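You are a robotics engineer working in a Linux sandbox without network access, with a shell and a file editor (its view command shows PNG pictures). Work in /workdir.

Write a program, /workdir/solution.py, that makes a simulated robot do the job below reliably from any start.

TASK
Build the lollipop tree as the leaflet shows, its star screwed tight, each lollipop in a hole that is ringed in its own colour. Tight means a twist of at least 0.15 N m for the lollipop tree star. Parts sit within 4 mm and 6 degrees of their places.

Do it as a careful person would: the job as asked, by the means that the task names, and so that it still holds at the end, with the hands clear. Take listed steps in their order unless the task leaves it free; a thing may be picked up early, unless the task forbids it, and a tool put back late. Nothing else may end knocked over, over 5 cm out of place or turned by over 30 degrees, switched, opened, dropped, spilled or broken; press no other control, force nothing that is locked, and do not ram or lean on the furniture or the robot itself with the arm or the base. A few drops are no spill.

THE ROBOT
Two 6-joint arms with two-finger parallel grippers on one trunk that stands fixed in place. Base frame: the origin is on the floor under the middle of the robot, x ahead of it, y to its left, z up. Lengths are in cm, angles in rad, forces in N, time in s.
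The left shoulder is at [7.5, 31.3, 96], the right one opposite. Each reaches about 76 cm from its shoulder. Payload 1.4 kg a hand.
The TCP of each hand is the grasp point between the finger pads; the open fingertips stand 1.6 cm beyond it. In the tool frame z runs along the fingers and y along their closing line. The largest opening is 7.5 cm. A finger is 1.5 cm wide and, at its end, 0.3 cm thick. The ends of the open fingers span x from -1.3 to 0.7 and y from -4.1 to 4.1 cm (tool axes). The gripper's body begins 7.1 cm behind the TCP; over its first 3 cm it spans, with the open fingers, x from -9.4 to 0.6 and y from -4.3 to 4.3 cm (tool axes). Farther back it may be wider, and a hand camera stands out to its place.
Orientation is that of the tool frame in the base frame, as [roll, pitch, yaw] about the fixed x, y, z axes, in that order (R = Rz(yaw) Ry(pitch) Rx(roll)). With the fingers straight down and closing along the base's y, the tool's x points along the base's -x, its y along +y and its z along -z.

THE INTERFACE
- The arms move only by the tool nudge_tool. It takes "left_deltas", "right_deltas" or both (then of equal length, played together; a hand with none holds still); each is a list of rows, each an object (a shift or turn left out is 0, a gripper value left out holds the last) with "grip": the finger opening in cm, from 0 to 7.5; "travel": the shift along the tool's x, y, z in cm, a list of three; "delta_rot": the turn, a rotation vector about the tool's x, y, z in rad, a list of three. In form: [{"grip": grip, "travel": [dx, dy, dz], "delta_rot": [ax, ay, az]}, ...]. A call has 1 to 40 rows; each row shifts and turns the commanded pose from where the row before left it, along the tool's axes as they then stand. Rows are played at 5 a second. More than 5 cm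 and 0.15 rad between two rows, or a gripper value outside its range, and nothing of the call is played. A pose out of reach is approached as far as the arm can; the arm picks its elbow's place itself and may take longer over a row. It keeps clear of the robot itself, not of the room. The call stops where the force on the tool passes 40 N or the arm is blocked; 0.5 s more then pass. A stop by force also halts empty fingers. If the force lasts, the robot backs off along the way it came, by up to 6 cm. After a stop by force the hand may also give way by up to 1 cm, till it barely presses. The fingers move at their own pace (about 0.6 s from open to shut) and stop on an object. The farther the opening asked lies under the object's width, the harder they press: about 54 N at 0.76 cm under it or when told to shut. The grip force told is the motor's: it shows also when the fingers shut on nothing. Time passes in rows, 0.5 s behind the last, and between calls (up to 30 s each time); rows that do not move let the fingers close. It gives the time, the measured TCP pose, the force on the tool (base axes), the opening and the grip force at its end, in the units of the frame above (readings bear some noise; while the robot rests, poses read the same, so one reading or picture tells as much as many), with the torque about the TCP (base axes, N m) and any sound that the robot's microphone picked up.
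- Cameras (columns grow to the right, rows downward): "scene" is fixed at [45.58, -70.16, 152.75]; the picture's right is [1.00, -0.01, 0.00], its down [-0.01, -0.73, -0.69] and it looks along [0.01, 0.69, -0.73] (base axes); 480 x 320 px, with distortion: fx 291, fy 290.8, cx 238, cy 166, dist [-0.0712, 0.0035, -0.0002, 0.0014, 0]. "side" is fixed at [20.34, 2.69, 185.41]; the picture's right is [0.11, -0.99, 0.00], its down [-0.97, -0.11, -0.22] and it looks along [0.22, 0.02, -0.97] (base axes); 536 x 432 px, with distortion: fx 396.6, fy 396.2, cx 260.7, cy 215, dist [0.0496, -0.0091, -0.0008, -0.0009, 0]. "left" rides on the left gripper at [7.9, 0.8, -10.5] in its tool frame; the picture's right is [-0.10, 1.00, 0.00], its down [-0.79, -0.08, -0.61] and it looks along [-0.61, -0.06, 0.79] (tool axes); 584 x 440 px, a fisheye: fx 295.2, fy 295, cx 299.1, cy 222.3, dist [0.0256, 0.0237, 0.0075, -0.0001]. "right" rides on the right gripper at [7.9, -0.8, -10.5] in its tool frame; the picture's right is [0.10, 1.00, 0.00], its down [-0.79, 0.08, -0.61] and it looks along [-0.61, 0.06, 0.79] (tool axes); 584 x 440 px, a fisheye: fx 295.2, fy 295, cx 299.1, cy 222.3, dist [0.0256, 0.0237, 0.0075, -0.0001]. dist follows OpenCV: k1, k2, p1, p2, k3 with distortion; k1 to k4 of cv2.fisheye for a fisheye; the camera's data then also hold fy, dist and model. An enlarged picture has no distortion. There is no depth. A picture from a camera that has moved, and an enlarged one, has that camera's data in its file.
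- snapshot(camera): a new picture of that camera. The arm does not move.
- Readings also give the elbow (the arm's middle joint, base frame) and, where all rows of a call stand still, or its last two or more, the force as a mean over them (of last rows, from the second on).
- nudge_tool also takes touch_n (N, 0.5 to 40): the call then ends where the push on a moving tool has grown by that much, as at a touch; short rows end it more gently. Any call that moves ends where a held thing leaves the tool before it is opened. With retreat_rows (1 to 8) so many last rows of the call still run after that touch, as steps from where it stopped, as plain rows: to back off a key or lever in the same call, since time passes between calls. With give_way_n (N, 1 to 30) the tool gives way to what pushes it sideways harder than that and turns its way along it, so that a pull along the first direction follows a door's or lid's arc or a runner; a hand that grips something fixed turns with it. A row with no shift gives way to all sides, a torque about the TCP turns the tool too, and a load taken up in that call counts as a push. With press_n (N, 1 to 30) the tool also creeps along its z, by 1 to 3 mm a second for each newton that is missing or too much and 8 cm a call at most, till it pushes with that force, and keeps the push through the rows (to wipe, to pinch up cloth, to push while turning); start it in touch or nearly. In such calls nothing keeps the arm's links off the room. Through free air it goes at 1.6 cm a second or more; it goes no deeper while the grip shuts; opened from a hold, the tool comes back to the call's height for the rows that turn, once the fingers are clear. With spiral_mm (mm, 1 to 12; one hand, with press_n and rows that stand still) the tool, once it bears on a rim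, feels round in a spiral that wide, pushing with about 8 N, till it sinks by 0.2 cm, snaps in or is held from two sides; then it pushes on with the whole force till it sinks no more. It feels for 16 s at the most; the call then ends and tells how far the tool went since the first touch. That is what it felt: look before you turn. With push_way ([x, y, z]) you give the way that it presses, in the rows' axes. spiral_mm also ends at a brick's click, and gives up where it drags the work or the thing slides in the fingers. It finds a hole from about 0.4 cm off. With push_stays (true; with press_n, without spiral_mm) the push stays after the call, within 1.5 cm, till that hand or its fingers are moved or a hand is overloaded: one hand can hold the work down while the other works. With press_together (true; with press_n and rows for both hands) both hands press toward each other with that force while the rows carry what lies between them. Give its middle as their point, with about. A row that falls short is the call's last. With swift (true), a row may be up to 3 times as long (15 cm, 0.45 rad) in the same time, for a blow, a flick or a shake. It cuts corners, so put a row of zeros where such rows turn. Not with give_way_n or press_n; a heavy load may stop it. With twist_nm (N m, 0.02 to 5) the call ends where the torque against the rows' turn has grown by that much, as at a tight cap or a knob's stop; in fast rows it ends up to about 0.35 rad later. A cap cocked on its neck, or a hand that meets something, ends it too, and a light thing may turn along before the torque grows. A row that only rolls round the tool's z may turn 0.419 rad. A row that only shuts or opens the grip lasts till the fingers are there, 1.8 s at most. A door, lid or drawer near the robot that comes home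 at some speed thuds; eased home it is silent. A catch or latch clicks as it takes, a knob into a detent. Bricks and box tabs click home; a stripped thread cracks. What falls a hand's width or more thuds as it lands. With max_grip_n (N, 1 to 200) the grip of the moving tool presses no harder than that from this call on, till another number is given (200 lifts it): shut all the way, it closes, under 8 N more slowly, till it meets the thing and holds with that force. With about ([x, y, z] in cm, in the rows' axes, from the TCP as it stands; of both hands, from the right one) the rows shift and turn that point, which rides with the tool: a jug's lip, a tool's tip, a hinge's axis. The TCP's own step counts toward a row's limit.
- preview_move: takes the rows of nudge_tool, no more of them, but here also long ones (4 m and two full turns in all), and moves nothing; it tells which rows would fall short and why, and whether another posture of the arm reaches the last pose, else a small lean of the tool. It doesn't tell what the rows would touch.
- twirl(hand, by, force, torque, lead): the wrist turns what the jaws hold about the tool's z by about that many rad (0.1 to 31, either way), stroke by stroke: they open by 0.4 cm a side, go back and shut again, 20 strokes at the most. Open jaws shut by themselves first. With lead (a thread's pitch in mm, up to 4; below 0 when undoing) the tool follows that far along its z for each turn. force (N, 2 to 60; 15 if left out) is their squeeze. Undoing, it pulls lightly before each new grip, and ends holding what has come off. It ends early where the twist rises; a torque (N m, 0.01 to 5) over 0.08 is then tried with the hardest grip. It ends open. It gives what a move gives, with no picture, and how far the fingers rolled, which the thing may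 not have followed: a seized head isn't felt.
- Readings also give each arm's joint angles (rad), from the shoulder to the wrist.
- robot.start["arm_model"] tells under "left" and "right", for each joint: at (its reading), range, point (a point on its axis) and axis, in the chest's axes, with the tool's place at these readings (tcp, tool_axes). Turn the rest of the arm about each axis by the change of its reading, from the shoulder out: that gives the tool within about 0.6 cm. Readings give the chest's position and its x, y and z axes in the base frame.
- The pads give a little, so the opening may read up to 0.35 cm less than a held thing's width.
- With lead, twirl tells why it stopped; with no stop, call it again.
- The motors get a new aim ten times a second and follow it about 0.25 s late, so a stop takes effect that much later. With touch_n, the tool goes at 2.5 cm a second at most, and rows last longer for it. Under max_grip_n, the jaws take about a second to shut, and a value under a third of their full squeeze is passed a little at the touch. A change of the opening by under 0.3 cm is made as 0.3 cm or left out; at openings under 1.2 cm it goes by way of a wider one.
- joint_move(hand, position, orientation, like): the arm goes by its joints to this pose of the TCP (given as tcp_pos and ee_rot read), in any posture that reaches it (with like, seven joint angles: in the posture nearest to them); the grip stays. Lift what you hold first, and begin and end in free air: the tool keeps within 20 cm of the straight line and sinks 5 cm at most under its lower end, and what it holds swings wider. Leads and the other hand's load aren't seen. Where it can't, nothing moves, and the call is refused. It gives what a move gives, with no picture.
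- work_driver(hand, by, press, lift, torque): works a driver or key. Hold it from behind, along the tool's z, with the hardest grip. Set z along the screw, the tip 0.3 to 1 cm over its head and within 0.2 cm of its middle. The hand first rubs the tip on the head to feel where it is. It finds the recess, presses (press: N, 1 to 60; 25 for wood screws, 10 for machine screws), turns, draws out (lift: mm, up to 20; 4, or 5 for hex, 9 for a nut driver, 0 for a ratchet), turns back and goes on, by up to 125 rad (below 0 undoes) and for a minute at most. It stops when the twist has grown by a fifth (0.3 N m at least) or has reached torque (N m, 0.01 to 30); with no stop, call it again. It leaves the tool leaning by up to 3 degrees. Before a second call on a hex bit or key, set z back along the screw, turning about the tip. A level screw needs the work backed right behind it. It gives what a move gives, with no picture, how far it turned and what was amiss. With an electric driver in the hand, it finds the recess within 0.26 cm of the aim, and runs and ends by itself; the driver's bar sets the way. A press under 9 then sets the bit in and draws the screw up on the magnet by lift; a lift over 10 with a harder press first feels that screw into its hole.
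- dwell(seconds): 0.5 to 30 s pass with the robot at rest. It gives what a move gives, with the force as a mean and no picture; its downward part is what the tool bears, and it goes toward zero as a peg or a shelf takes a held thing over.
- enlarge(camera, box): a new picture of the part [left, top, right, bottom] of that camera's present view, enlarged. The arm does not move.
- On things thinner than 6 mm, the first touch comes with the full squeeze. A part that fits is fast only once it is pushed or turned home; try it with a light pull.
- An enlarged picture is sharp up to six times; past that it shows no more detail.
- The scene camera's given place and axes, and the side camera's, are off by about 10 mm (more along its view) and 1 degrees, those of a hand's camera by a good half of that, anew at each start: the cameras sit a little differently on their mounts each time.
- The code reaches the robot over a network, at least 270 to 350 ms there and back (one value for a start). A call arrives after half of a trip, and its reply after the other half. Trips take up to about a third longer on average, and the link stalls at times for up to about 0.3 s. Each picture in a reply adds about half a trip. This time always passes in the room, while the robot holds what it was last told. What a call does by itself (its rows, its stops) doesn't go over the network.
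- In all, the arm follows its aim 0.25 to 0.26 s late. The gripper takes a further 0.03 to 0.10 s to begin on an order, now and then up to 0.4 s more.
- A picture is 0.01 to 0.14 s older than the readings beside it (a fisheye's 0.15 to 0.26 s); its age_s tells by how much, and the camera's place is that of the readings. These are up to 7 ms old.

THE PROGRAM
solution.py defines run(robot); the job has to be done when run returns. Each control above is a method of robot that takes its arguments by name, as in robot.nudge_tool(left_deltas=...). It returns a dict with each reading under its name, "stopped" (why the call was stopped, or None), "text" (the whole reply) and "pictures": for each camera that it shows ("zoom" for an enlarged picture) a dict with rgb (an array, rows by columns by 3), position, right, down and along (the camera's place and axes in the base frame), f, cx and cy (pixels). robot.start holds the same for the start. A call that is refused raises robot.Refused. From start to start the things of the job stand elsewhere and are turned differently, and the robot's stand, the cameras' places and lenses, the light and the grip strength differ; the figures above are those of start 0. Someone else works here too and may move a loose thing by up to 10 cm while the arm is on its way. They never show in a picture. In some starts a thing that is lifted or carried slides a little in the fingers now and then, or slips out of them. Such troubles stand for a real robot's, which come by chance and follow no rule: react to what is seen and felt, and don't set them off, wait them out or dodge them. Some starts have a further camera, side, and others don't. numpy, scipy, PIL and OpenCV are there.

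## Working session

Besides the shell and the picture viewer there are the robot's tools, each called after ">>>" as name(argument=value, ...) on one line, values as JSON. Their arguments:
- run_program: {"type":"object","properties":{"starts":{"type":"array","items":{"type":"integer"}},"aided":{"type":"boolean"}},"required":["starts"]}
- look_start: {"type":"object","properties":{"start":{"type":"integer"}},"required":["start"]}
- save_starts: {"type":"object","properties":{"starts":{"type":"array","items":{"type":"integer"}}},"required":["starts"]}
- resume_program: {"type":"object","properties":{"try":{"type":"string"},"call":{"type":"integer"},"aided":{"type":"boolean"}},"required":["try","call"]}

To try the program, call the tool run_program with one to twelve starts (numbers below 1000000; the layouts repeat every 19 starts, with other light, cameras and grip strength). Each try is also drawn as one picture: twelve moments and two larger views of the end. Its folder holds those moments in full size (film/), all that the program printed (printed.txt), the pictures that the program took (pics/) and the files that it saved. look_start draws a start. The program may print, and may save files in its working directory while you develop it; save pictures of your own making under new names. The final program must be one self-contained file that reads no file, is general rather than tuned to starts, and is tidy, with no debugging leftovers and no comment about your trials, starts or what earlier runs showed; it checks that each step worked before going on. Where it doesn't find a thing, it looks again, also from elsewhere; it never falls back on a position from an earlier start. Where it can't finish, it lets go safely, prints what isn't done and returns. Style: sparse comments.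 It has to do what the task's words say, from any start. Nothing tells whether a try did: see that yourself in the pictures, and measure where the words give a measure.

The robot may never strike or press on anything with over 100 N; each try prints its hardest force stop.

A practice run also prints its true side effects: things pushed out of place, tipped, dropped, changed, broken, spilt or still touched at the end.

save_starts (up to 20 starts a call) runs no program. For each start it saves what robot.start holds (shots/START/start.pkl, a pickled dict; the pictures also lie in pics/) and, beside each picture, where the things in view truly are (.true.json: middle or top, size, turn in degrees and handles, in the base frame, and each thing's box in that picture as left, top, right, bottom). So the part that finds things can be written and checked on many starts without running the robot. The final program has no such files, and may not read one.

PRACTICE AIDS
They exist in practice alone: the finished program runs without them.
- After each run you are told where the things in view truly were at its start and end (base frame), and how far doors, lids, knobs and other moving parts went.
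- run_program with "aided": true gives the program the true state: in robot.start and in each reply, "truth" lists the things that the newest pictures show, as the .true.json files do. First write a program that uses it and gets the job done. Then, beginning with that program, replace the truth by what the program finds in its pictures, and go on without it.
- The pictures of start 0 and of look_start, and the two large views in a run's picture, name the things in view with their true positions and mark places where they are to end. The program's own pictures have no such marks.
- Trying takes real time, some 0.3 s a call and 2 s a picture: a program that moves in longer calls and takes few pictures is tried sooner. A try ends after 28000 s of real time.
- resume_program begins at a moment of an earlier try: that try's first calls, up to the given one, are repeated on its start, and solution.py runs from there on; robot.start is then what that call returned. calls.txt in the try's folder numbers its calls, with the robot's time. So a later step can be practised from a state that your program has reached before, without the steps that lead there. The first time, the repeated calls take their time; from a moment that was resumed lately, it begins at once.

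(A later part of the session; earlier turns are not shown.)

```bash
cd /workdir && cat dev/p6.py dev/p7.py
```

```text
# ---------------------------------------------------------------- choosing grasps

BACK = 6.0
NEVER = 1e3
REGRASP = 16
NOTCHES = 48


class Grasp:
    """A tool pose in a part's frame that closes on the part's axis at a height, slanted from that axis.

    bother counts against taking the part this way and finish against setting it in place this way."""

    def __init__(self, zone, width, height, slant, depth, roll=0, across=-0.3, skew=0, bother=0.0, finish=NEVER):
        self.zone, self.width, self.bother, self.finish = zone, width, bother, finish
        self.point = np.array([across, 0, depth])
        self.G = pose(height * Z) @ turn(Z, np.radians(roll)) @ turn(X, np.radians(skew)) @ turn(Y, PI - np.radians(slant)) @ pose(-self.point)

    def follows(self, grasp):
        return self.zone != grasp.zone or self.zone == 'side'


def blind(G):
    """Whether a lollipop's ball hides its stick from the camera of a hand that holds the ball in pose G."""
    return angle(-axis(inv(G)), at(inv(G)) - [7.9, 0, -10.5]) < 0.4 and norm(at(G)) < 2


def grasps_of(kind):
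    steep = [s * sign for s in range(45, 136, 15) for sign in (1, -1)]
    if kind == 'lollipop':
        upright = itertools.product(range(-10, 41, 10), (-40, -30, -15, 15, 30, 40), [0.9])
        lying = itertools.product((60, 80, 100), (-30, 30), [0.85])
        for slant, skew, depth in [*itertools.product(range(-120, 121, 10), [0], (0.5, 0.85)), *upright, *lying]:
            finish = ((slant - 10) / 23) ** 2 + (skew / 50) ** 2 + (slant < 0) if -10 <= slant <= 50 else NEVER
            grasp = Grasp('ball', 2.62, 0, slant, depth, across=-0.2, skew=skew, bother=depth, finish=finish)
            grasp.bother += 8 * blind(grasp.G)
            yield grasp
        for height, slant, (depth, risk) in itertools.product((2.8, 3.4, 4.2, 5.2, 6.2), steep, ((0.6, 0.2), (0.95, 0.9), (1.2, 3))):
            yield Grasp('stick', 2 * STICK, -height, slant, depth, bother=risk + 0.2 * abs(height - 4.2) + abs(abs(slant) - 90) / 60)
    if kind == 'trunk':
        for slant in range(-100, 101, 10):
            yield Grasp('shaft', SQUARE, 9.4, slant, 0.3, finish=((slant - 35) / 30) ** 2 if 0 <= slant <= 70 else NEVER)
        for height, slant, roll, depth in itertools.product((2.5, 4), steep, range(0, 90, 15), (0.3, 0.7)):
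            yield Grasp('body', 3.0, height, slant, depth, roll, bother=depth + 0.2 * abs(height - 4) + abs(abs(slant) - 90) / 60)
    if kind == 'tier':
        for slant, roll in itertools.product(range(0, 51, 10), range(0, 90, 10)):
            yield Grasp('hub', 3.3, DISC + 0.1 + 0.5 * np.sin(np.radians(slant)), slant, 1.6, roll, 0.1, finish=((slant - 10) / 20) ** 2)
    if kind == 'bead':
        for slant, height in itertools.product(range(-170, 181, 10), (0.9, 1.3, 1.7)):
            yield Grasp('side', 2.8, height, slant, 0.7, bother=abs(height - 1.5), finish=((slant - 20) / 30) ** 2 if 0 <= slant <= 70 else NEVER)
    if kind == 'star':
        for slant in range(-100, 101, 10):
            yield Grasp('plate', 1.12, 3.9 + 0.2 * (10 < slant < 80), slant, 0.7, finish=((slant - 50) / 50) ** 2 if 0 <= slant <= 90 else NEVER)
        for slant, roll, depth in itertools.product(steep, range(0, 180, 15), (0.5, 0.9)):
            yield Grasp('hub', 2.65, 0.75, slant, depth, roll, 0, bother=depth + abs(abs(slant) - 90) / 60,
                        finish=1 + (slant / 90) ** 2 if 50 < slant < 100 else NEVER)


def suits(grasp, kind):
    """Whether the hand gets there without meeting the rest of the part."""
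    shut, coming = spheres(grasp.G, hand(grasp.width + 0.16)), spheres(grasp.G @ pose(-np.arange(0.5, BACK)[:, None] * Z), hand(grasp.width + 0.6))
    return min(gaps(shut, SOLIDS[kind]).min(), gaps(coming, SOLIDS[kind]).min()) > -0.02


GRASPS = {kind: [g for g in grasps_of(kind) if suits(g, kind)] for kind in SHAPES}
SYMMETRY = {'lollipop': 24, 'trunk': 4, 'tier': 4, 'bead': 24, 'star': 2}
ENTRY = {'lollipop': -TIP, 'trunk': -PEG, 'tier': 0, 'bead': 0, 'star': 0}
SUNK = {'lollipop': 1.5, 'trunk': PEG, 'tier': SHAFT - BODY, 'bead': ROD - BODY - HUB, 'star': 0}
RISE = {'lollipop': 3.0, 'trunk': 3.0, 'tier': 8.0, 'bead': 4.8, 'star': 2.2}


def spins(count):
    return turn(Z, np.arange(count) * 2 * PI / count)


def pinch(gap):
    """The cost of a narrow gap."""
    return np.where(gap > -0.1, 5 * np.exp(-np.maximum(gap, -0.1) / 0.25) + 0.5 * np.exp(-np.abs(gap)), NEVER)


def strain(q):
    """The cost of a posture near the joints' limits or the stretched arm."""
    room = leeway(q)
    return np.where(room > 0.03, 2 * np.exp(-np.abs(room) / 0.08) + 2 * np.exp(-(np.nan_to_num(q[..., 2]) - LOW[2]).clip(0) / 0.15), NEVER)


def sweeps(cost):
    """From costs for each notch of a full turn, how many notches the hand can go on clockwise from each."""
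    return np.cumprod([np.roll(cost < 2.5, k, -2) for k in range(32)], 0).sum(0) - 1


def padded(balls):
    return balls * [1, 1, 1, 1.25] + [0, 0, 0, 0.12]


def crowding(arm, hold, width, G, widths):
    """The cost of a second hand taking a part at each of G while the first has it in a hold."""
    first = padded(np.vstack([spheres(hold @ pose(-back * Z), arm.gripper(width + 1.2)) for back in (0, 2.5, 5)]))
    gap = np.zeros(len(G))
    for width in set(widths):
        second = spheres(G[widths == width] @ pose(-np.array([0, 3])[:, None, None] * Z), padded(arm.gripper(width + 1.6)))
        gap[widths == width] = gaps(second, [], first).min((0, 2))
    return pinch(gap / 2 - 0.1)


class Planner(Table):
    passing = {}

    def awkwardness(self, kind):
        """For each grasp, how hard it is to hand the part on from it."""
        if kind not in self.passing:
            grasps, costs = GRASPS[kind], []
            for grasp in grasps:
                others = [g for g in grasps if g.follows(grasp)]
                others = self.random.choice([g for g in others if g.finish < 2] or others or grasps, 60)
                G = self.random.choice(spins(SYMMETRY[kind]), 60) @ np.array([g.G for g in others])
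                costs.append(np.sort(crowding(self.arms[0], grasp.G, grasp.width, G, np.array([g.width for g in others])))[1])
            self.passing[kind] = 3 + 2 * np.array(costs)
        return self.passing[kind]

    def trial(self, arm, T, stages, skip, give=0.0):
        """The cost of tool poses, each tried in stages: a shift in the room, a step back and an opening.

        give is how far the hand may count on being pushed aside at the end of its way."""
        paths = [arm.ik(pose(shift) @ T @ pose(-back * Z)) for shift, back, _ in stages]
        cost = np.max([strain(q) for q in paths], 0)
        gap = np.full(cost.shape, FAR)
        for q, (shift, back, width) in zip(paths, stages):
            alive = (cost < NEVER) & (gap > -0.1)
            more = give * max(1 - (back + norm(shift)) / 2, 0)
            gap[alive] = np.minimum(gap[alive], self.clearance(arm, q[alive], width, skip, None, alone=True) + more)
        return cost + pinch(gap)

    def blindness(self, eyes, points, thing, others=None):
        """From 0 to 1, how nearly other things or spheres hide one of a thing's points from each of the eyes."""
        lines = points[..., None, :] + (eyes[:, None, None] - points[..., None, :]) * np.linspace(0.1, 0.85, 18)[:, None]
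        free = gaps(np.pad(lines, [(0, 0)] * 3 + [(0, 1)]), self.solids([thing]), others).min((1, 2))
        return np.clip(1 - free / 0.7, 0, 1) ** 2

    def settings(self, arm, thing, holds, width, places):
        """Tool poses that set the thing in each place, for each hold and each way round, and their costs."""
        T = np.asarray(places)[:, None, None] @ spins(4 if SYMMETRY[thing.kind] == 4 else NOTCHES)[:, None] @ np.asarray(holds)
        rise, loose = RISE[thing.kind], width + 0.8
        stages = [(0 * Z, back, loose) for back in (0, 1.5, 3, 5)] + [(z * Z, 0, width) for z in (rise / 2, rise)]
        cost = self.trial(arm, T, stages, [thing])
        alive = cost < NEVER
        slim, hover = thing.kind == 'lollipop', (SUNK[thing.kind] + 0.9) * Z
        shown = carry((T @ inv(np.asarray(holds)))[alive], hover + (ENTRY[thing.kind] + np.array([[0], [3]][:1 + slim])) * Z)
        cost[alive] += (3 + 7 * slim) * self.blindness(at(T[alive] @ arm.eye) + hover, shown, thing)
        if thing.kind == 'star':
            cost += 4 * (1 - sweeps(cost).clip(0, 18) / 18)
        return T, cost

    def outlook(self, thing, places):
        """For each arm and grasp, the cost of getting the thing into a place from there."""
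        grasps = GRASPS[thing.kind]
        last = [k for k, g in enumerate(grasps) if g.finish < NEVER]
        costs = {arm: np.full(len(grasps), NEVER) for arm in self.arms}
        for arm in self.arms:
            for width in {grasps[k].width for k in last}:
                alike = [k for k in last if grasps[k].width == width]
                cost = self.settings(arm, thing, [grasps[k].G for k in alike], width, places)[1]
                costs[arm][alike] = 1.5 * cost.min((0, 1)) + [grasps[k].finish for k in alike]
        passing = np.array([[g.bother if g.follows(held) else NEVER for g in grasps] for held in grasps]) + self.awkwardness(thing.kind)[:, None]
        for arm in self.arms * 2:
            costs[arm] = np.minimum(costs[arm], (passing + costs[self.other(arm)]).min(1))
        return {arm: np.minimum(cost, min(c.min() for c in costs.values()) + REGRASP) for arm, cost in costs.items()}

    def best_pick(self, thing, outlook):
        """Cost, arm, grasp, its pose on the thing and the opening for the best way to pick the thing up."""
        grasps = GRASPS[thing.kind]
        G = spins(SYMMETRY[thing.kind])[:, None] @ np.array([g.G for g in grasps])
        T = thing.T @ G
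        widths = np.array([g.width for g in grasps])
        best, shown = (NEVER, None, None, None, None), thing.middle - np.array([0 * Z, 5 * Z][:1 + thing.placed])
        for (spare, give), arm, width in itertools.product(((1.6, 0), (0.8, 0), (0.8, 0.7)), self.arms, sorted(set(widths))):
            base = outlook[arm] + [g.bother for g in grasps] + pinch(np.array(spare / 2)) + 0.5 * (1 + axis(T)[..., 2]) + 22 * give
            for failed in thing.failures:
                base = base + 8 * np.exp(-(norm(T - failed).sum(-1) / 1.5) ** 2)
            chosen = np.argwhere((widths == width) & (base < best[0]) & (axis(T)[..., 2] < -0.1))
            stages = [(0 * Z, back, width + spare) for back in (0, 1, 2, 3.5)] + [(0 * Z, BACK, 5), (4 * Z, 0, width)]
            if len(chosen):
                tools = T[tuple(chosen.T)]
                cost = base[tuple(chosen.T)] + self.trial(arm, tools, stages, [thing], give)
                alive = cost < best[0]
                for back in 0, 4:
                    cost[alive] += 4 * self.blindness(at(tools[alive] @ pose(-back * Z) @ arm.eye), shown, thing)
                if thing.placed:
                    cost += strain(arm.ik(frame(at(thing.T), Z, axis(thing.T, 0)) @ G[tuple(chosen.T)]))
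                spin, k = chosen[np.argmin(cost)]
                if cost.min() < best[0]:
                    best = (cost.min(), arm, grasps[k], G[spin, k], width + spare)
        return best

    def best_meeting(self, giver, outlook, limit):
        """The giver's joint angles, and the taker's grasp with its pose on the thing, for handing the load over; or None."""
        thing, taker = giver.load, self.other(giver)
        grasps = GRASPS[thing.kind]
        G = spins(SYMMETRY[thing.kind])[:, None] @ np.array([g.G for g in grasps])
        cost = np.tile(outlook[taker] + [g.bother if g.follows(giver.grasp) else NEVER for g in grasps], (len(G), 1))
        alive = cost < min(cost.min() + 4, limit)
        cost[~alive] = NEVER
        cost[alive] += crowding(giver, giver.hold, giver.width, G[alive], np.array([g.width for g in grasps])[alive.nonzero()[1]])
        options = np.argwhere(cost < min(cost.min() + 2.5, NEVER))
        if cost.min() > limit:
            return None

        count = 30000
        spots = carry(self.mat, self.random.uniform([-8, -24, 7], [12, 24, 26], (count, 3)))
        tools = pose(spots, Rotation.from_quat(self.random.normal(size=(count, 4))).as_matrix())
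        q = giver.ik(tools)
        keep = np.flatnonzero((strain(q) < 1) & (axis(tools)[:, 2] < 0.3))[:1500]
        keep = keep[self.clearance(giver, q[keep], alone=True) > 2.5]
        pairs = np.repeat(keep, 60)
        spin, k = options[self.random.integers(len(options), size=len(pairs))].T
        T = tools[pairs] @ inv(giver.hold) @ G[spin, k]
        total = (cost[spin, k] + strain(q[pairs]) + strain(taker.ik(T)) + 0.08 * (spots[pairs, 2] - self.floor)
                 + 0.3 * np.abs(q[pairs] - giver.q).max(1) + 1.0 * (norm(spots[pairs, :2] - self.base[:2, 3]) < 13))
        LOG('   meeting', len(options), cost.min(), len(keep), (total < NEVER).sum(), total.min()) if OFF == '2' else 0  #D
        for n in np.argsort(total)[:min(400, (total < NEVER).sum())]:
            path = taker.ik(T[n] @ pose(-np.array([0, 3, BACK])[:, None] * Z))
            away = giver.ik(tools[pairs[n]] @ pose(-np.array([0, 5])[:, None] * Z))
            if strain(np.r_[path, away]).max() < 1.5 and self.clearance(giver, away, alone=True).min() > 2:
                if self.clearance(taker, path, 5, alone=True).min() > 2 and self.apart(giver, away, taker, path, grasps[k[n]].width + 1.6):
                    return q[pairs[n]], grasps[k[n]], G[spin[n], k[n]]
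        return None

    @staticmethod
    def apart(giver, away, taker, path, width):
        first, second = giver.body(away)[0].reshape(-1, 4), taker.body(path, width)[0].reshape(-1, 4)
        return gaps(padded(first), [], padded(second)).min() > 0


# ---------------------------------------------------------------- handling

SQUEEZE = {'lollipop': 200, 'trunk': 200, 'tier': 200, 'bead': 35, 'star': 35}
LEAN = {'lollipop': [1.43, 1.43, 1.2, 0.95], 'trunk': [PI / 2], 'tier': [0], 'bead': [0, PI], 'star': [0, 1.79]}


class Hands(Planner):
    def sight(self, arm, thing, more=np.zeros((0, 3)), margin=2.2):
        view = arm.zoom(np.r_[carry(thing.T, FILLING[thing.kind][:, :3]), more], margin)
        other = self.other(arm)
        view.others = other.body(other.q)[0]
        return view

    def spot(self, arm, thing, views, doubt=1.0):
        """Corrects a thing's pose from a new picture, which joins the views; False if it isn't there."""
        views.append(self.sight(arm, thing))
        pivot, sway = pose(MIDDLE[thing.kind] * Z), 0.1 if thing.holder else 0 if thing.upright else 0.04
        spread = doubt * np.array([0.25, 0.25, 0.25, 0.06, 0.06, 0.1 if SYMMETRY[thing.kind] < 5 else 1e-3])
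        spread[3:] = 1e-3 if thing.kind == 'lollipop' else spread[3:]
        rolls = [0, 0.5, -0.5] if thing.kind == 'trunk' and len(views) == 1 else [0]
        T, quality = locate(views, thing, thing.T @ turn(Z, rolls), spread, pivot, sway)
        if quality < 0.4:
            views[:] = [self.sight(arm, thing)]
            shifts = carry(frame(0 * Z, thing.middle - at(views[0].T)), circle(7, 0.8))
            T, quality = locate(views, thing, [T, *pose(shifts) @ thing.T], spread, pivot, sway)
        LOG('   spot', thing.name, at(T) - at(thing.T), np.degrees(rotvec(T @ inv(thing.T))), 'q', quality); SHOT(views[-1], 'spot', (thing.pieces, T))  #D
        seen = quality > 0.35 and angle(axis(T), axis(thing.T)) < 0.45
        if seen:
            thing.T = T
        return seen

    def check_hold(self, arm, view=None, more=()):
        """Measures with either camera how the load sits in the hand; False if that stays in doubt."""
        thing = arm.load
        view = view or self.sight(arm, thing)
        expected, pivot = thing.T, arm.hold @ pose(arm.grasp.point)
        spread = np.array([0.2, 0.1, 0.2, 0.08, 0.15, 0.08]) * (1 if view.arm is arm else [1.5, 3, 1.5, 1, 1, 1])
        spread[3:] = 1e-3 if arm.grasp.zone == 'ball' else spread[3:]
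        T, quality = locate([view], thing, [expected], spread, pivot, 0.15, more)
        if quality <= 0.4:
            wide = self.sight(view.arm, thing, margin=5.5)
            swings = [0] if arm.grasp.zone == 'ball' else np.arange(-5, 6) * 0.22
            slid = pose(0.8 * np.array([Z, -Z, axis(T), -axis(T)])) @ expected
            other, better = locate([wide], thing, [*expected @ pivot @ turn(Y, swings) @ inv(pivot), *slid], spread, pivot, 0.6, more)
            if better > max(quality + 0.05, 0.45):
                T, quality, view = other, better, wide
        LOG('   hold', thing.name, view.arm.name, at(inv(arm.T) @ T), axis(inv(arm.T) @ T), 'moved', at(inv(arm.T) @ T) - at(inv(arm.hold)), np.degrees(angle(axis(T), axis(expected))), 'q', quality); SHOT(view, 'hold', (thing.pieces, T))  #D
        if quality > 0.22:
            thing.T, arm.hold = T, inv(T) @ arm.T
        elif more:
            raise Lost(thing)
        return quality > 0.4

    def examine(self, arm, view):
        """Checks the hold with the help of the other camera, which looks from the side."""
        thing, other = arm.load, self.other(arm)
        q = self.lookouts(other, thing.middle, 22, 48)
        if len(q):
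            eyes = at(other.fk(q) @ other.eye)
            across = unit(np.cross(axis(thing.T), thing.middle - at(view.T)))
            hidden = self.blindness(eyes, carry(thing.T, FILLING[thing.kind][-5::2, :3]), thing, arm.body(arm.q)[0])
            cost = 4 * hidden - 2 * np.abs(unit(eyes - thing.middle) @ across) + 0.03 * norm(eyes - thing.middle) + 0.15 * np.abs(q - other.q).max(1)
            if self.reach(other, q[cost.argmin()], 7.5, polite=False):
                side = self.sight(other, thing, margin=4)
                self.park(other)
                SHOT(side, 'side', (thing.pieces, thing.T))  #D
                return self.check_hold(arm, view, [side])
        return False

    def take(self, arm, thing, grasp, G, opening, views):
        """Closes the hand, which stands back from the grasp, on the thing."""
        near = G @ pose(-2.5 * Z)
        roomy = self.clearance(arm, arm.ik(thing.T @ near), 4, [thing]) > 0.4
        arm.slide(arm.bias @ thing.T @ near, 6, width=max(opening, 4 * roomy))
        if not self.spot(arm, thing, views, 0.5) and not thing.holder:
            arm.back_off(BACK - 2.5)
            return False
        bias = arm.settle(thing.T @ near, grasp.point, 0.15, 3)
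        arm.grip(opening)
        arm.slide(bias @ thing.T @ G, 3)
        arm.settle(thing.T @ G, grasp.point, 0.12, 2)
        LOG('   take', arm.name, grasp.zone, 'off', at(inv(thing.T @ G) @ arm.T), np.degrees(rotvec(inv(thing.T @ G) @ arm.T)))  #D
        return self.close(arm, thing, grasp, G, opening)

    def close(self, arm, thing, grasp, G, opening):
        hold = G @ pose(at(inv(thing.T @ G) @ arm.T) * [1, 0, 1])
        width = arm.grip(0, SQUEEZE[thing.kind])
        LOG('   width', width, grasp.width, arm.robot.last[arm.name + '_finger_force'])  #D
        if not max(grasp.width - 0.45, EMPTY) < width < grasp.width + 0.35:
            arm.grip(max(opening, width + 0.4))
            arm.back_off(BACK)
            return False
        if thing.holder:
            thing.holder.load = None
        thing.holder, arm.load, arm.grasp, arm.hold, arm.held_width = arm, thing, grasp, hold, width
        return True

    def let_go(self, arm, spare, back=5.0):
        if arm.load:
            arm.load.holder, arm.load = None, None
        arm.grip(max(arm.width + spare, 1.3))
        arm.back_off(back)

    def lift(self, arm):
        """Raises the load; a stick that binds in its hole is eased out, or else let go."""
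        start, aim = at(arm.T), at(arm.fk(arm.aim))
        for _ in range(3):
            arm.shift_to(aim + 4 * Z)
            if at(arm.bias)[2] < 1.6:
                return True
            astray = unit((at(arm.T) - start) * [1, 1, 0])
            for sway in 0 * Z, -astray, *carry(frame(0 * Z, Z, astray), circle(3, 0.7)):
                arm.shift_to(aim + sway + 2.6 * Z)
                LOG('   bound', at(arm.T) - start, at(arm.bias), arm.force)  #D
                if at(arm.bias)[2] < 1.1:
                    break
        arm.shift_to(aim + (at(arm.T) - start) * Z)
        self.let_go(arm, 1.2)
        return False

    def pick(self, thing, outlook):
        """Takes a thing and lifts it, unless it stands on the tree."""
        for arm in self.arms:
            if arm.load:
                self.set_aside(arm)
        for _ in range(4):
            cost, arm, grasp, G, opening = self.best_pick(thing, outlook)
            if cost >= NEVER:
                raise Trouble(f'the {thing.name} is out of reach')
            LOG('pick', thing.name, cost, arm.name, grasp.zone, at(thing.T), 'axis in tool', axis(inv(G)), opening, arm.robot.clock)  #D
            self.park(self.other(arm))
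            planned, views = thing.T @ G, []
            if not self.reach(arm, arm.ik(planned @ pose(-BACK * Z)), 5.0):
                thing.failures.append(planned)
                continue
            if not self.spot(arm, thing, views):
                thing.failures.append(planned)
                if thing.placed:
                    continue
                raise Lost(thing)
            if not differ(planned, thing.T @ G, 0.5, 0.1):
                thing.failures.append(planned)
                if self.take(arm, thing, grasp, G, opening, views) and (thing.placed or self.lift(arm)):
                    if not thing.placed:
                        self.check_hold(arm)
                    return
        raise Trouble(f'the {thing.name} was missed')

    def hand_over(self, giver, q, grasp, G):
        thing, taker = giver.load, self.other(giver)
        LOG('hand over', thing.name, 'to', taker.name, grasp.zone, 'axis in tool', axis(inv(G)), at(giver.fk(q)), giver.robot.clock)  #D
        self.park(taker)
        self.go(giver, q)
        own = self.sight(giver, thing)
        self.check_hold(giver, own)
        planned = thing.T @ G
        if not self.reach(taker, taker.ik(planned @ pose(-BACK * Z)), 5.0, polite=False):
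            return False
        views = [self.sight(taker, thing)]
        self.check_hold(giver, views[0], [own])
        if differ(planned, thing.T @ G, 1.3, 0.2) or not self.take(taker, thing, grasp, G, grasp.width + 1.6, views):
            return False
        self.let_go(giver, 1.2)
        self.check_hold(taker, more=[self.sight(giver, thing)])
        self.park(giver)
        return True

    def set_aside(self, arm, outlook=None):
        """Lays the load on a free part of the mat, if an outlook is given where it is best taken up again."""
        thing, count = arm.load, 8000
        corner, filling = np.r_[self.mat_size - 4.5, 0], FILLING[thing.kind]
        rolls = self.random.choice(spins(SYMMETRY[thing.kind]), count)
        P = turn(Z, self.random.uniform(-PI, PI, count)) @ turn(X, self.random.choice(LEAN[thing.kind], count)) @ rolls
        lowest = (carry(P, filling[:, :3])[..., 2] - filling[:, 3]).min(1)
        P = self.mat @ pose(self.random.uniform(-corner, corner, (count, 3)) + (0.15 - lowest)[:, None] * Z) @ P
        P = P[(strain(arm.ik(P @ arm.hold)) < 2) & (axis(P @ arm.hold)[:, 2] < -0.2)]
        balls = spheres(P, filling)
        room = np.minimum(gaps(balls, [s for s in self.solids() if s not in self.fixtures[:2]]).min(1),
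                          (self.mat_size - np.abs(carry(inv(self.mat), balls[..., :3])[..., :2])).min((1, 2)) - 1)
        stages = [(0 * Z, back, arm.width + 1) for back in (0, 2.5, 5)] + [(4 * Z, 0, arm.width)]
        fall = (at(P)[:, 2] - self.floor - 1.6).clip(0) * (thing.kind == 'lollipop')
        cost = self.trial(arm, P @ arm.hold, stages, [thing], 0.3) + pinch(room / 3) + 0.02 * norm(at(P) - at(thing.T)) + 4 * fall
        best = np.argsort(cost)[:min(8, (cost < NEVER).sum())]
        for k in best if outlook else ():
            cost[k] += min(self.best_pick(Thing(thing.kind, P[k]), outlook)[0], 50)
        self.park(self.other(arm))
        for k in sorted(best, key=cost.__getitem__):
            LOG('set aside', thing.name, at(P[k]), axis(P[k]), cost[k])  #D
            if self.reach(arm, arm.ik(pose(4 * Z) @ P[k] @ arm.hold)):
                arm.slide(arm.bias @ P[k] @ arm.hold, 3)
                thing.failures = []
                self.let_go(arm, 1.0)
                if fall[k] > 0.5:
                    raise Lost(thing)
                return
        raise Trouble(f'there is no room for the {thing.name}')

    def best_setting(self, arm, place):
        """Cost and tool pose for setting the load in its place as it is held."""
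        T, cost = (a[0, :, 0] for a in self.settings(arm, arm.load, [arm.hold], arm.width, [place]))
        cost = cost + 0.1 * np.nan_to_num(np.abs(arm.ik(T) - arm.q).max(-1))
        return cost.min() + 20 * (arm.load.kind == 'lollipop' and blind(arm.hold)), T[np.argmin(cost)]

    def bring(self, thing, place, outlook):
        """Gets the thing into a hand that can set it in its place; gives the tool's pose there."""
        least, misses = min(cost.min() for cost in outlook.values()), 0
        for step in range(9):
            if not thing.holder:
                self.pick(thing, outlook)
            arm = thing.holder
            cost, T = self.best_setting(arm, place)
            LOG('setting', cost, arm.grasp.finish, 'least', least)  #D
            if 1.5 * cost + arm.grasp.finish < least + 7 + 2 * (step - misses):
                return T
            meeting = self.best_meeting(arm, outlook, least + REGRASP)
            if not meeting:
                self.set_aside(arm, outlook)
            elif not self.hand_over(arm, *meeting):
                LOG('TROUBLE hand-over missed')  #D
                misses += 1
                if misses == 3:
                    raise Lost(thing)
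        raise Trouble(f'the {thing.name} cannot be turned the right way')
```

```bash
cd /workdir && cat dev/p1.py dev/p3.py
```

```text
"""Builds the lollipop tree with two arms, guided by the hand cameras. Lengths are in cm."""
import itertools

import cv2
import numpy as np
from scipy import ndimage
from scipy.optimize import least_squares
from scipy.spatial.distance import cdist
from scipy.spatial.transform import Rotation

PI = np.pi
X, Y, Z = np.eye(3)


class Trouble(Exception):
    """A step did not work."""


class Lost(Trouble):
    """A thing is not where it was taken to be."""

    def __init__(self, thing):
        super().__init__(f'the {thing.name} got lost')
        self.thing = thing


class Shifted(Trouble):
    """The tree has moved."""


# ---------------------------------------------------------------- geometry

def norm(v):
    return np.linalg.norm(v, axis=-1)


def unit(v):
    return np.asarray(v, float) / (norm(v)[..., None] + 1e-12)


def pose(p=(0, 0, 0), R=np.eye(3)):
    p = np.asarray(p, float)
    T = np.zeros(np.broadcast_shapes(p.shape[:-1], R.shape[:-2]) + (4, 4))
    T[..., :3, :3], T[..., :3, 3], T[..., 3, 3] = R, p, 1
    return T


def turn(axis, angle=1.0):
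    v = np.asarray(angle, float)[..., None] * axis
    return pose(R=Rotation.from_rotvec(v.reshape(-1, 3)).as_matrix().reshape(v.shape[:-1] + (3, 3)))


def rotvec(T):
    return Rotation.from_matrix(T[..., :3, :3]).as_rotvec()


def twist(x):
    return pose(x[..., :3]) @ turn(x[..., 3:6])


def inv(T):
    R = np.swapaxes(T[..., :3, :3], -1, -2)
    return pose(-(R @ T[..., :3, 3:])[..., 0], R)


def at(T):
    return T[..., :3, 3]


def differ(A, B, distance, rotation):
    return norm(at(A) - at(B)) > distance or norm(rotvec(inv(A) @ B)) > rotation


def axis(T, k=2):
    return T[..., :3, k]


def carry(T, points):
    return np.asarray(points, float) @ np.swapaxes(T[..., :3, :3], -1, -2) + at(T)[..., None, :]


def frame(p, z, x=(0.9, 0.31, 0.17)):
    z = unit(z)
    y = unit(np.cross(z, x))
    return pose(p, np.stack(np.broadcast_arrays(np.cross(y, z), y, z), -1))


def angle(a, b):
    return np.arccos(np.clip(np.sum(unit(a) * unit(b), -1), -1, 1))


def wrap(a, period=2 * PI):
    return (a + period / 2) % period - period / 2


def grid(*values):
    return [g.ravel() for g in np.meshgrid(*values, indexing='ij')]


def circle(n, radius=1.0, z=0.0, start=0.0):
    a = start + np.arange(n) * 2 * PI / n
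    return np.c_[radius * np.cos(a), radius * np.sin(a), np.full(n, z)]


def tube(radius, z0, z1, n=32):
    return np.r_[circle(n, radius, z0), circle(n, radius, z1)]


def brick(xs, ys, zs):
    return np.array(list(itertools.product(xs, ys, zs)), float)


def beads(a, b, r0, r1, n):
    """A row of n spheres (x, y, z, radius) from a to b."""
    return np.linspace([*a, r0], [*b, r1], n)


def spheres(T, local):
    moved = carry(T, local[:, :3])
    return np.concatenate([moved, np.broadcast_to(local[:, 3:], moved.shape[:-1] + (1,))], -1)


def directions(n):
    k = np.arange(n) + 0.5
    z = 1 - 2 * k / n
    return np.c_[np.sqrt(1 - z * z) * np.cos(2.39996 * k), np.sqrt(1 - z * z) * np.sin(2.39996 * k), z]


# ---------------------------------------------------------------- kinematics

UPPER, FORE, WRIST, HAND = 26.4, (24.5, 0, 6.0), 7.4, (4.4, 0, 16.63)
LOW = np.array([-2.0, -1.53, 0.56, -1.535, -1.535, -2.059])
HIGH = np.array([2.0, 2.05, 3.05, 1.535, 1.535, 2.059])
BACKLASH = np.array([0.0019, 0, 0, 0, 0.0007, 0.0003])
FINGER = np.vstack([beads((low + r, r, z), (0.65 - r, r, z), r, r, n) for z, low, r, n in (
    (1.45, -0.75, 0.17, 4), (1.0, -1.15, 0.21, 4), (0.5, -1.55, 0.25, 4), (-0.1, -2.05, 0.31, 4),
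    (-0.9, -2.7, 0.46, 4), (-1.9, -3.6, 0.7, 3), (-3.1, -4.9, 0.95, 3), (-4.5, -6.3, 1.25, 3), (-6, -9.3, 1.35, 5))])
PALM = np.vstack([beads((-8.3, y, -8), (-0.5, y, -8), 1.2, 1.2, n) for y, n in ((-3.2, 5), (-1.1, 2), (1.1, 2), (3.2, 5))]
                 + [beads((-4.4, 0, -10.5), (-4.4, 0, -16.6), 3.7, 3.7, 3), beads((0.5, 0, -11.6), (5.5, 0, -11.6), 1, 1, 3), [[-8.2, 0, -10.2, 1.5]]])


def hand(width):
    """Spheres that fill the gripper at an opening."""
    finger = FINGER + [0, width / 2, 0, 0]
    return np.vstack([finger, finger * [1, -1, 1, 1], PALM])


def links(q):
    """Frames of upper arm, forearm, wrist, wrist yoke and tool, seen from the shoulder."""
    q = np.moveaxis(q, -1, 0)
    upper = turn(Z, q[0]) @ pose(2 * X) @ turn(Y, q[1])
    fore = upper @ pose(UPPER * Z) @ turn(Y, q[2] - PI / 2)
    wrist = fore @ pose(FORE) @ turn(Y, q[3])
    yoke = wrist @ pose(WRIST * X) @ turn(Z, q[4]) @ turn(Y, PI / 2)
    return upper, fore, wrist, yoke, yoke @ turn(Z, q[5]) @ pose(HAND)


def solve(T):
    """Joint angles for tool poses seen from the shoulder; nan out of reach."""
    w = at(T @ pose(-np.array(HAND)))
    q0 = np.arctan2(w[..., 1], w[..., 0])
    Q = turn(Z, -q0) @ T
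    z = axis(Q)
    q4, pitch = np.arcsin(np.clip(z[..., 1], -1, 1)), np.arctan2(-z[..., 2], z[..., 0])
    M = inv(turn(Y, pitch) @ turn(Z, q4) @ turn(Y, PI / 2)) @ Q
    r, h = norm(w[..., :2]) - 2 - WRIST * np.cos(pitch), w[..., 2] + WRIST * np.sin(pitch)
    d = np.hypot(r, h)
    c = (UPPER ** 2 + d ** 2 - np.dot(FORE, FORE)) / (2 * UPPER * d)
    q1 = np.arctan2(r, h) - np.arccos(np.where(np.abs(c) < 1, c, np.nan))
    slope = np.arctan2(UPPER * np.cos(q1) - h, r - UPPER * np.sin(q1)) + np.arctan2(FORE[2], FORE[0])
    return np.stack([q0, q1, slope - q1 + PI / 2, pitch - slope, q4, np.arctan2(M[..., 1, 0], M[..., 0, 0])], -1)


def leeway(q):
    return np.nan_to_num(np.minimum(q - LOW, HIGH - q), nan=-1).min(-1)


# ---------------------------------------------------------------- pictures

def camera_pose(picture):
    R = np.array([picture['right'], picture['down'], picture['along']], float).T
    return pose(picture['position'], Rotation.from_matrix(R).as_matrix())


class View:
    """A hand camera's picture with the joint angles it was taken at."""

    def __init__(self, arm, picture):
        self.arm, self.width, self.rgb = arm, arm.width, picture['rgb']
        self.f = np.array([picture['f'], picture.get('fy', picture['f'])])
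        self.c = np.array([picture['cx'], picture['cy']])
        self.k = picture['dist'] if picture.get('model') == 'fisheye' else None
        self.q = arm.read_joints(camera_pose(picture) @ inv(arm.mount), arm.motors) + arm.slack
        self.cache, self.others = {}, np.zeros((0, 4))
        self.place()

    def place(self):
        self.tool = self.arm.fk(self.q)
        self.T = self.tool @ self.arm.eye

    def bend(self, t):
        return t * np.polyval([*self.k[::-1], 1], t * t)

    def pixel(self, c):
        if self.k is None:
            return c[..., :2] / np.maximum(c[..., 2:], 1e-3) * self.f + self.c
        r = norm(c[..., :2]) + 1e-9
        return c[..., :2] * (self.bend(np.arctan2(r, c[..., 2])) / r)[..., None] * self.f + self.c

    def project(self, points):
        return self.pixel((np.asarray(points, float) - at(self.T)) @ self.T[:3, :3])

    def sight(self, px):
        xy = (np.asarray(px, float) - self.c) / self.f
        if self.k is None:
            return unit(np.concatenate([xy, np.ones_like(xy[..., :1])], -1))
        table = np.linspace(0, 1.6, 800)
        t = np.interp(norm(xy), self.bend(table), table)[..., None]
        return np.concatenate([unit(xy) * np.sin(t), np.cos(t)], -1)

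    def ray(self, px):
        return self.sight(px) @ self.T[:3, :3].T

    def on_level(self, px, z):
        d = self.ray(px)
        return at(self.T) + d * ((z - self.T[2, 3]) / np.minimum(d[..., 2:], -1e-3))

    def sample(self, image, px, outside=0.0):
        px = np.asarray(px, np.float32)
        flat = px.reshape(-1, 2)
        padded = np.resize(flat, (len(flat) // 1024 + 1, 1024, 2))
        out = cv2.remap(image, padded, None, cv2.INTER_LINEAR, borderValue=(outside,) * 4)
        return out.reshape((-1,) + image.shape[2:])[:len(flat)].reshape(px.shape[:-1] + image.shape[2:])

    def kept(self, key, make):
        if key not in self.cache:
            self.cache[key] = np.asarray(make(), np.float32)
        return self.cache[key]

    @property
    def smooth(self):
        return self.kept('smooth', lambda: cv2.GaussianBlur(self.rgb.astype(np.float32), (0, 0), 0.7) + 2)

    @property
    def tone(self):
        """Red-blue and green-magenta log chroma and log brightness, relative to the base's white."""
        mix = np.array([[1, 0, -1], [-0.5, 1, -0.5], [1 / 3, 1 / 3, 1 / 3]]).T
        return self.kept('tone', lambda: np.log(self.smooth / self.arm.white) @ mix)


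# ---------------------------------------------------------------- arms

EMPTY = 0.1


class Arm:
    def __init__(self, robot, name):
        self.robot, self.name = robot, name
        start = robot.start
        model = start['arm_model'][name]
        self.shoulder = np.array([*model['point'][0][:2], model['point'][1][2]]) + start['chest position']
        self.side = np.sign(self.shoulder[1])
        self.rest = np.array([0.35 * self.side, -0.3, 1.8, 1.22, 0, 0])
        self.error, self.slack, self.motors = np.zeros(17), np.zeros(6), np.zeros(6)
        self.white = np.full(3, 190.0)
        self.load, self.hold, self.grasp, self.held_width = None, None, None, 0
        self.idle_twist = [0.1]
        self.read(start)
        self.aim = self.motors
        self.mount = inv(self.reading) @ camera_pose(start['pictures'][name])
        self.lens = View(self, start['pictures'][name])

    def read(self, reply):
        self.reading = pose(reply[self.name + '_tcp_pos'], Rotation.from_euler('xyz', reply[self.name + '_ee_rot']).as_matrix())
        told = np.delete(reply[self.name + '_joint angles'], 2) - [0, 0, 0, 0, PI / 2, 0]
        before, self.motors = self.motors, self.read_joints(self.reading, told * [-self.side, 1, 1, 1, self.side, -self.side])
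        self.slack = np.clip(self.slack + before - self.motors, -BACKLASH, BACKLASH)
        self.q = self.motors + self.slack
        self.width = reply[self.name + '_grip_width']
        self.force = np.array(reply[self.name + '_ft_force'])
        self.torque = np.array(reply[self.name + '_torque'])
        self.stopped = reply['stopped']
        if self.load:
            self.load.T = self.T @ inv(self.hold)

    def read_joints(self, T, q):
        """The joint angles near q that suit the finer reading of the tool's pose."""
        for _ in range(2):
            M = inv(pose(self.shoulder) @ links(q + 1e-5 * np.eye(7, 6, -1))[-1]) @ T
            miss = np.c_[at(M), 15 * rotvec(M)]
            J = (miss[0] - miss[1:]) / 1e-5
            q = q + np.linalg.solve(J @ J.T + 4 * np.eye(6), J @ miss[0])
        return q

    @property
    def root(self):
        return pose(self.shoulder) @ twist(np.r_[self.error[12:], 0])

    def links(self, q):
        return self.root @ np.array(links(q + self.error[:6]))

    def fk(self, q):
        return self.links(q)[-1]

    def ik(self, T):
        return solve(inv(self.root) @ T) - self.error[:6]

    @property
    def T(self):
        return self.fk(self.q)

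    @property
    def bias(self):
        """The shift from where the tool is to where it is told to be."""
        return pose(at(self.fk(self.aim)) - at(self.T))

    @property
    def eye(self):
        return self.mount @ twist(self.error[6:12])

    def gripper(self, width):
        return np.vstack([hand(width), [*carry(self.eye, [-1.3 * Z])[0], 2.2]])

    def body(self, q, width=None, load=None):
        """Spheres that fill the arm from the elbow on, and the room to spare between the hand and the arm itself."""
        upper, fore, wrist, yoke, tool = self.links(q)
        limb = np.concatenate([spheres(fore, beads((0, 0, 2), FORE, 5.5, 4.5, 6)), spheres(wrist, beads((0, 0, 0), (4, 0, 0), 4.5, 4, 2))], -2)
        gripper = spheres(tool, self.gripper(self.width if width is None else width))
        root = spheres(upper, beads((0, 0, -4), UPPER * Z, 7, 5, 6))
        apart = lambda a, b: (norm(a[..., None, :3] - b[..., None, :, :3]) - a[..., None, 3] - b[..., None, :, 3]).min((-1, -2))
        camera, bulk = gripper[..., -1:, :], spheres(tool, np.array([[0, 0, 0, 4], [-4.4, 0, -7, 5.5]]))
        ahead = ((at(yoke) - self.shoulder) * axis(turn(Z, q[..., 0]), 0)).sum(-1)
        spare = np.min([apart(limb, camera) - 0.6, apart(root, np.concatenate([camera, bulk], -2)) - 3.5, ahead - 10], 0)
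        parts = [limb, spheres(yoke, beads((-5, 0, 0), (-7.5, 0, 0), 4, 4, 2)), gripper]
        return np.concatenate(parts + ([] if load is None else [spheres(tool, load)]), -2), spare

    def rows(self, start, end, pace):
        """Joint angles and rows that lead the commanded pose straight through joint space."""
        fine = np.linspace(start, end, 25)
        T = links(fine)[-1]
        step = inv(T[:-1]) @ T[1:]
        cost = np.max([norm(at(step)) / 4.5, norm(rotvec(step)) / 0.135, np.abs(np.diff(fine, axis=0)).max(1) / 0.2], 0)
        cost = np.r_[0, np.cumsum(cost + 1e-9)] / pace
        share = np.interp(np.linspace(0, cost[-1], int(cost[-1]) + 2), cost, np.linspace(0, 1, 25))
        q = start + share[:, None] * (end - start)
        T = links(q)[-1]
        return [(a, {'travel': at(s).tolist(), 'delta_rot': rotvec(s).tolist()}) for a, s in zip(q[1:], inv(T[:-1]) @ T[1:])]

    def play(self, path, pace=1.0, width=None, preview=False, **options):
        """Follows a path of joint angles at a pace for each leg; False if the robot stopped on the way."""
        steps = [s for a, b, p in zip([self.aim, *path], path, np.broadcast_to(pace, len(path))) for s in self.rows(a, b, p)]
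        if steps and width is not None and not self.load:
            steps[0][1]['grip'] = float(width)
        for k in range(0, len(steps), 40):
            aims, rows = zip(*steps[k:k + 40])
            order = {self.name + '_deltas': list(rows)}
            if preview and 'every row is in reach' not in (told := self.robot.preview_move(**order)['text']):
                LOG('   preview', told[:300], self.aim, aims[-1])  #D
                return False
            self.read(self.robot.nudge_tool(**order, **options))
            if np.abs(aims[-1] - self.motors).max() > 0.15:
                self.stopped = self.stopped or 'astray'
            self.aim = self.motors if self.stopped else aims[-1]
            LOG('   stop', self.name, self.stopped[:140], at(self.T), self.force, self.width) if self.stopped else 0  #D
            if self.load and self.width < 0.55 * self.held_width:
                self.held_width = self.width
                raise Lost(self.load)
            if self.stopped:
                return False
        return True

    def slide(self, T, speed=4.0, **options):
        """Leads the tool in straight lines to one pose or through several, at a speed in cm/s."""
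        path = []
        for start, end in itertools.pairwise([self.fk(self.aim), *np.reshape(T, (-1, 4, 4))]):
            way, swing = at(end) - at(start), rotvec(end @ inv(start))
            share = np.linspace(0, 1, int(max(norm(way), 15 * norm(swing)) / (0.2 * speed)) + 2)[1:, None]
            path += list(self.ik(pose(at(start) + share * way) @ turn(share * swing) @ pose(R=start[:3, :3])))
        possible = [q for q in path if leeway(q) > -0.02]
        LOG('   cut', len(possible), len(path)) if len(possible) < len(path) else 0  #D
        if len(path) - len(possible) > max(1, 1.5 / (0.2 * speed)):
            raise Trouble(f'the {self.name} arm cannot go straight on')
        return self.play(possible, **options)

    def retreat(self, way):
        """Shifts the hand as far along the way as the arm allows."""
        path = self.ik(pose(np.linspace(0, 1, int(norm(way)) + 2)[1:, None] * way) @ self.fk(self.aim))
        path = list(itertools.takewhile(lambda q: leeway(q) > -0.05, path))
        if path:
            self.play(path)

    def shift_to(self, point):
        self.retreat(point - at(self.fk(self.aim)))

    def back_off(self, distance):
        self.retreat(-distance * axis(self.T))

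    def settle(self, T, point, within, tries=6):
        """Corrects the aim till a point of the tool is near its place in pose T; gives the offset between aim and T."""
        for _ in range(tries):
            off = (carry(T, [point]) - carry(self.T, [point]))[0]
            if norm(off * [1, 1, 0.6]) < within:
                break
            self.slide(pose(0.6 * off * min(1, 0.6 / norm(off))) @ self.fk(self.aim))
        return pose(at(self.fk(self.aim)) - at(T))

    def grip(self, width, force=200):
        self.read(self.robot.nudge_tool(**{self.name + '_deltas': [{'grip': float(width)}]}, max_grip_n=force))
        return self.width

    def snapshot(self):
        return View(self, self.robot.snapshot(camera=self.name)['pictures'][self.name])

    def zoom(self, points, margin=1.0):
        """An enlarged picture that holds the points with a margin around them."""
        c = carry(inv(self.T @ self.eye), np.reshape(points, (-1, 3)))
        px = self.lens.pixel(c)
        size = np.array(self.lens.rgb.shape[1::-1])
        half = np.clip(np.ptp(px, axis=0).max() / 2 + margin * self.lens.f[0] / norm(c).min(), 45, size[1] / 2 - 1)
        middle = np.clip((px.min(0) + px.max(0)) / 2, half, size - half)
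        box = np.r_[middle - half, middle + half].astype(int).tolist()
        reply = self.robot.enlarge(camera=self.name, box=box)
        return View(self, reply['pictures']['zoom'])
```

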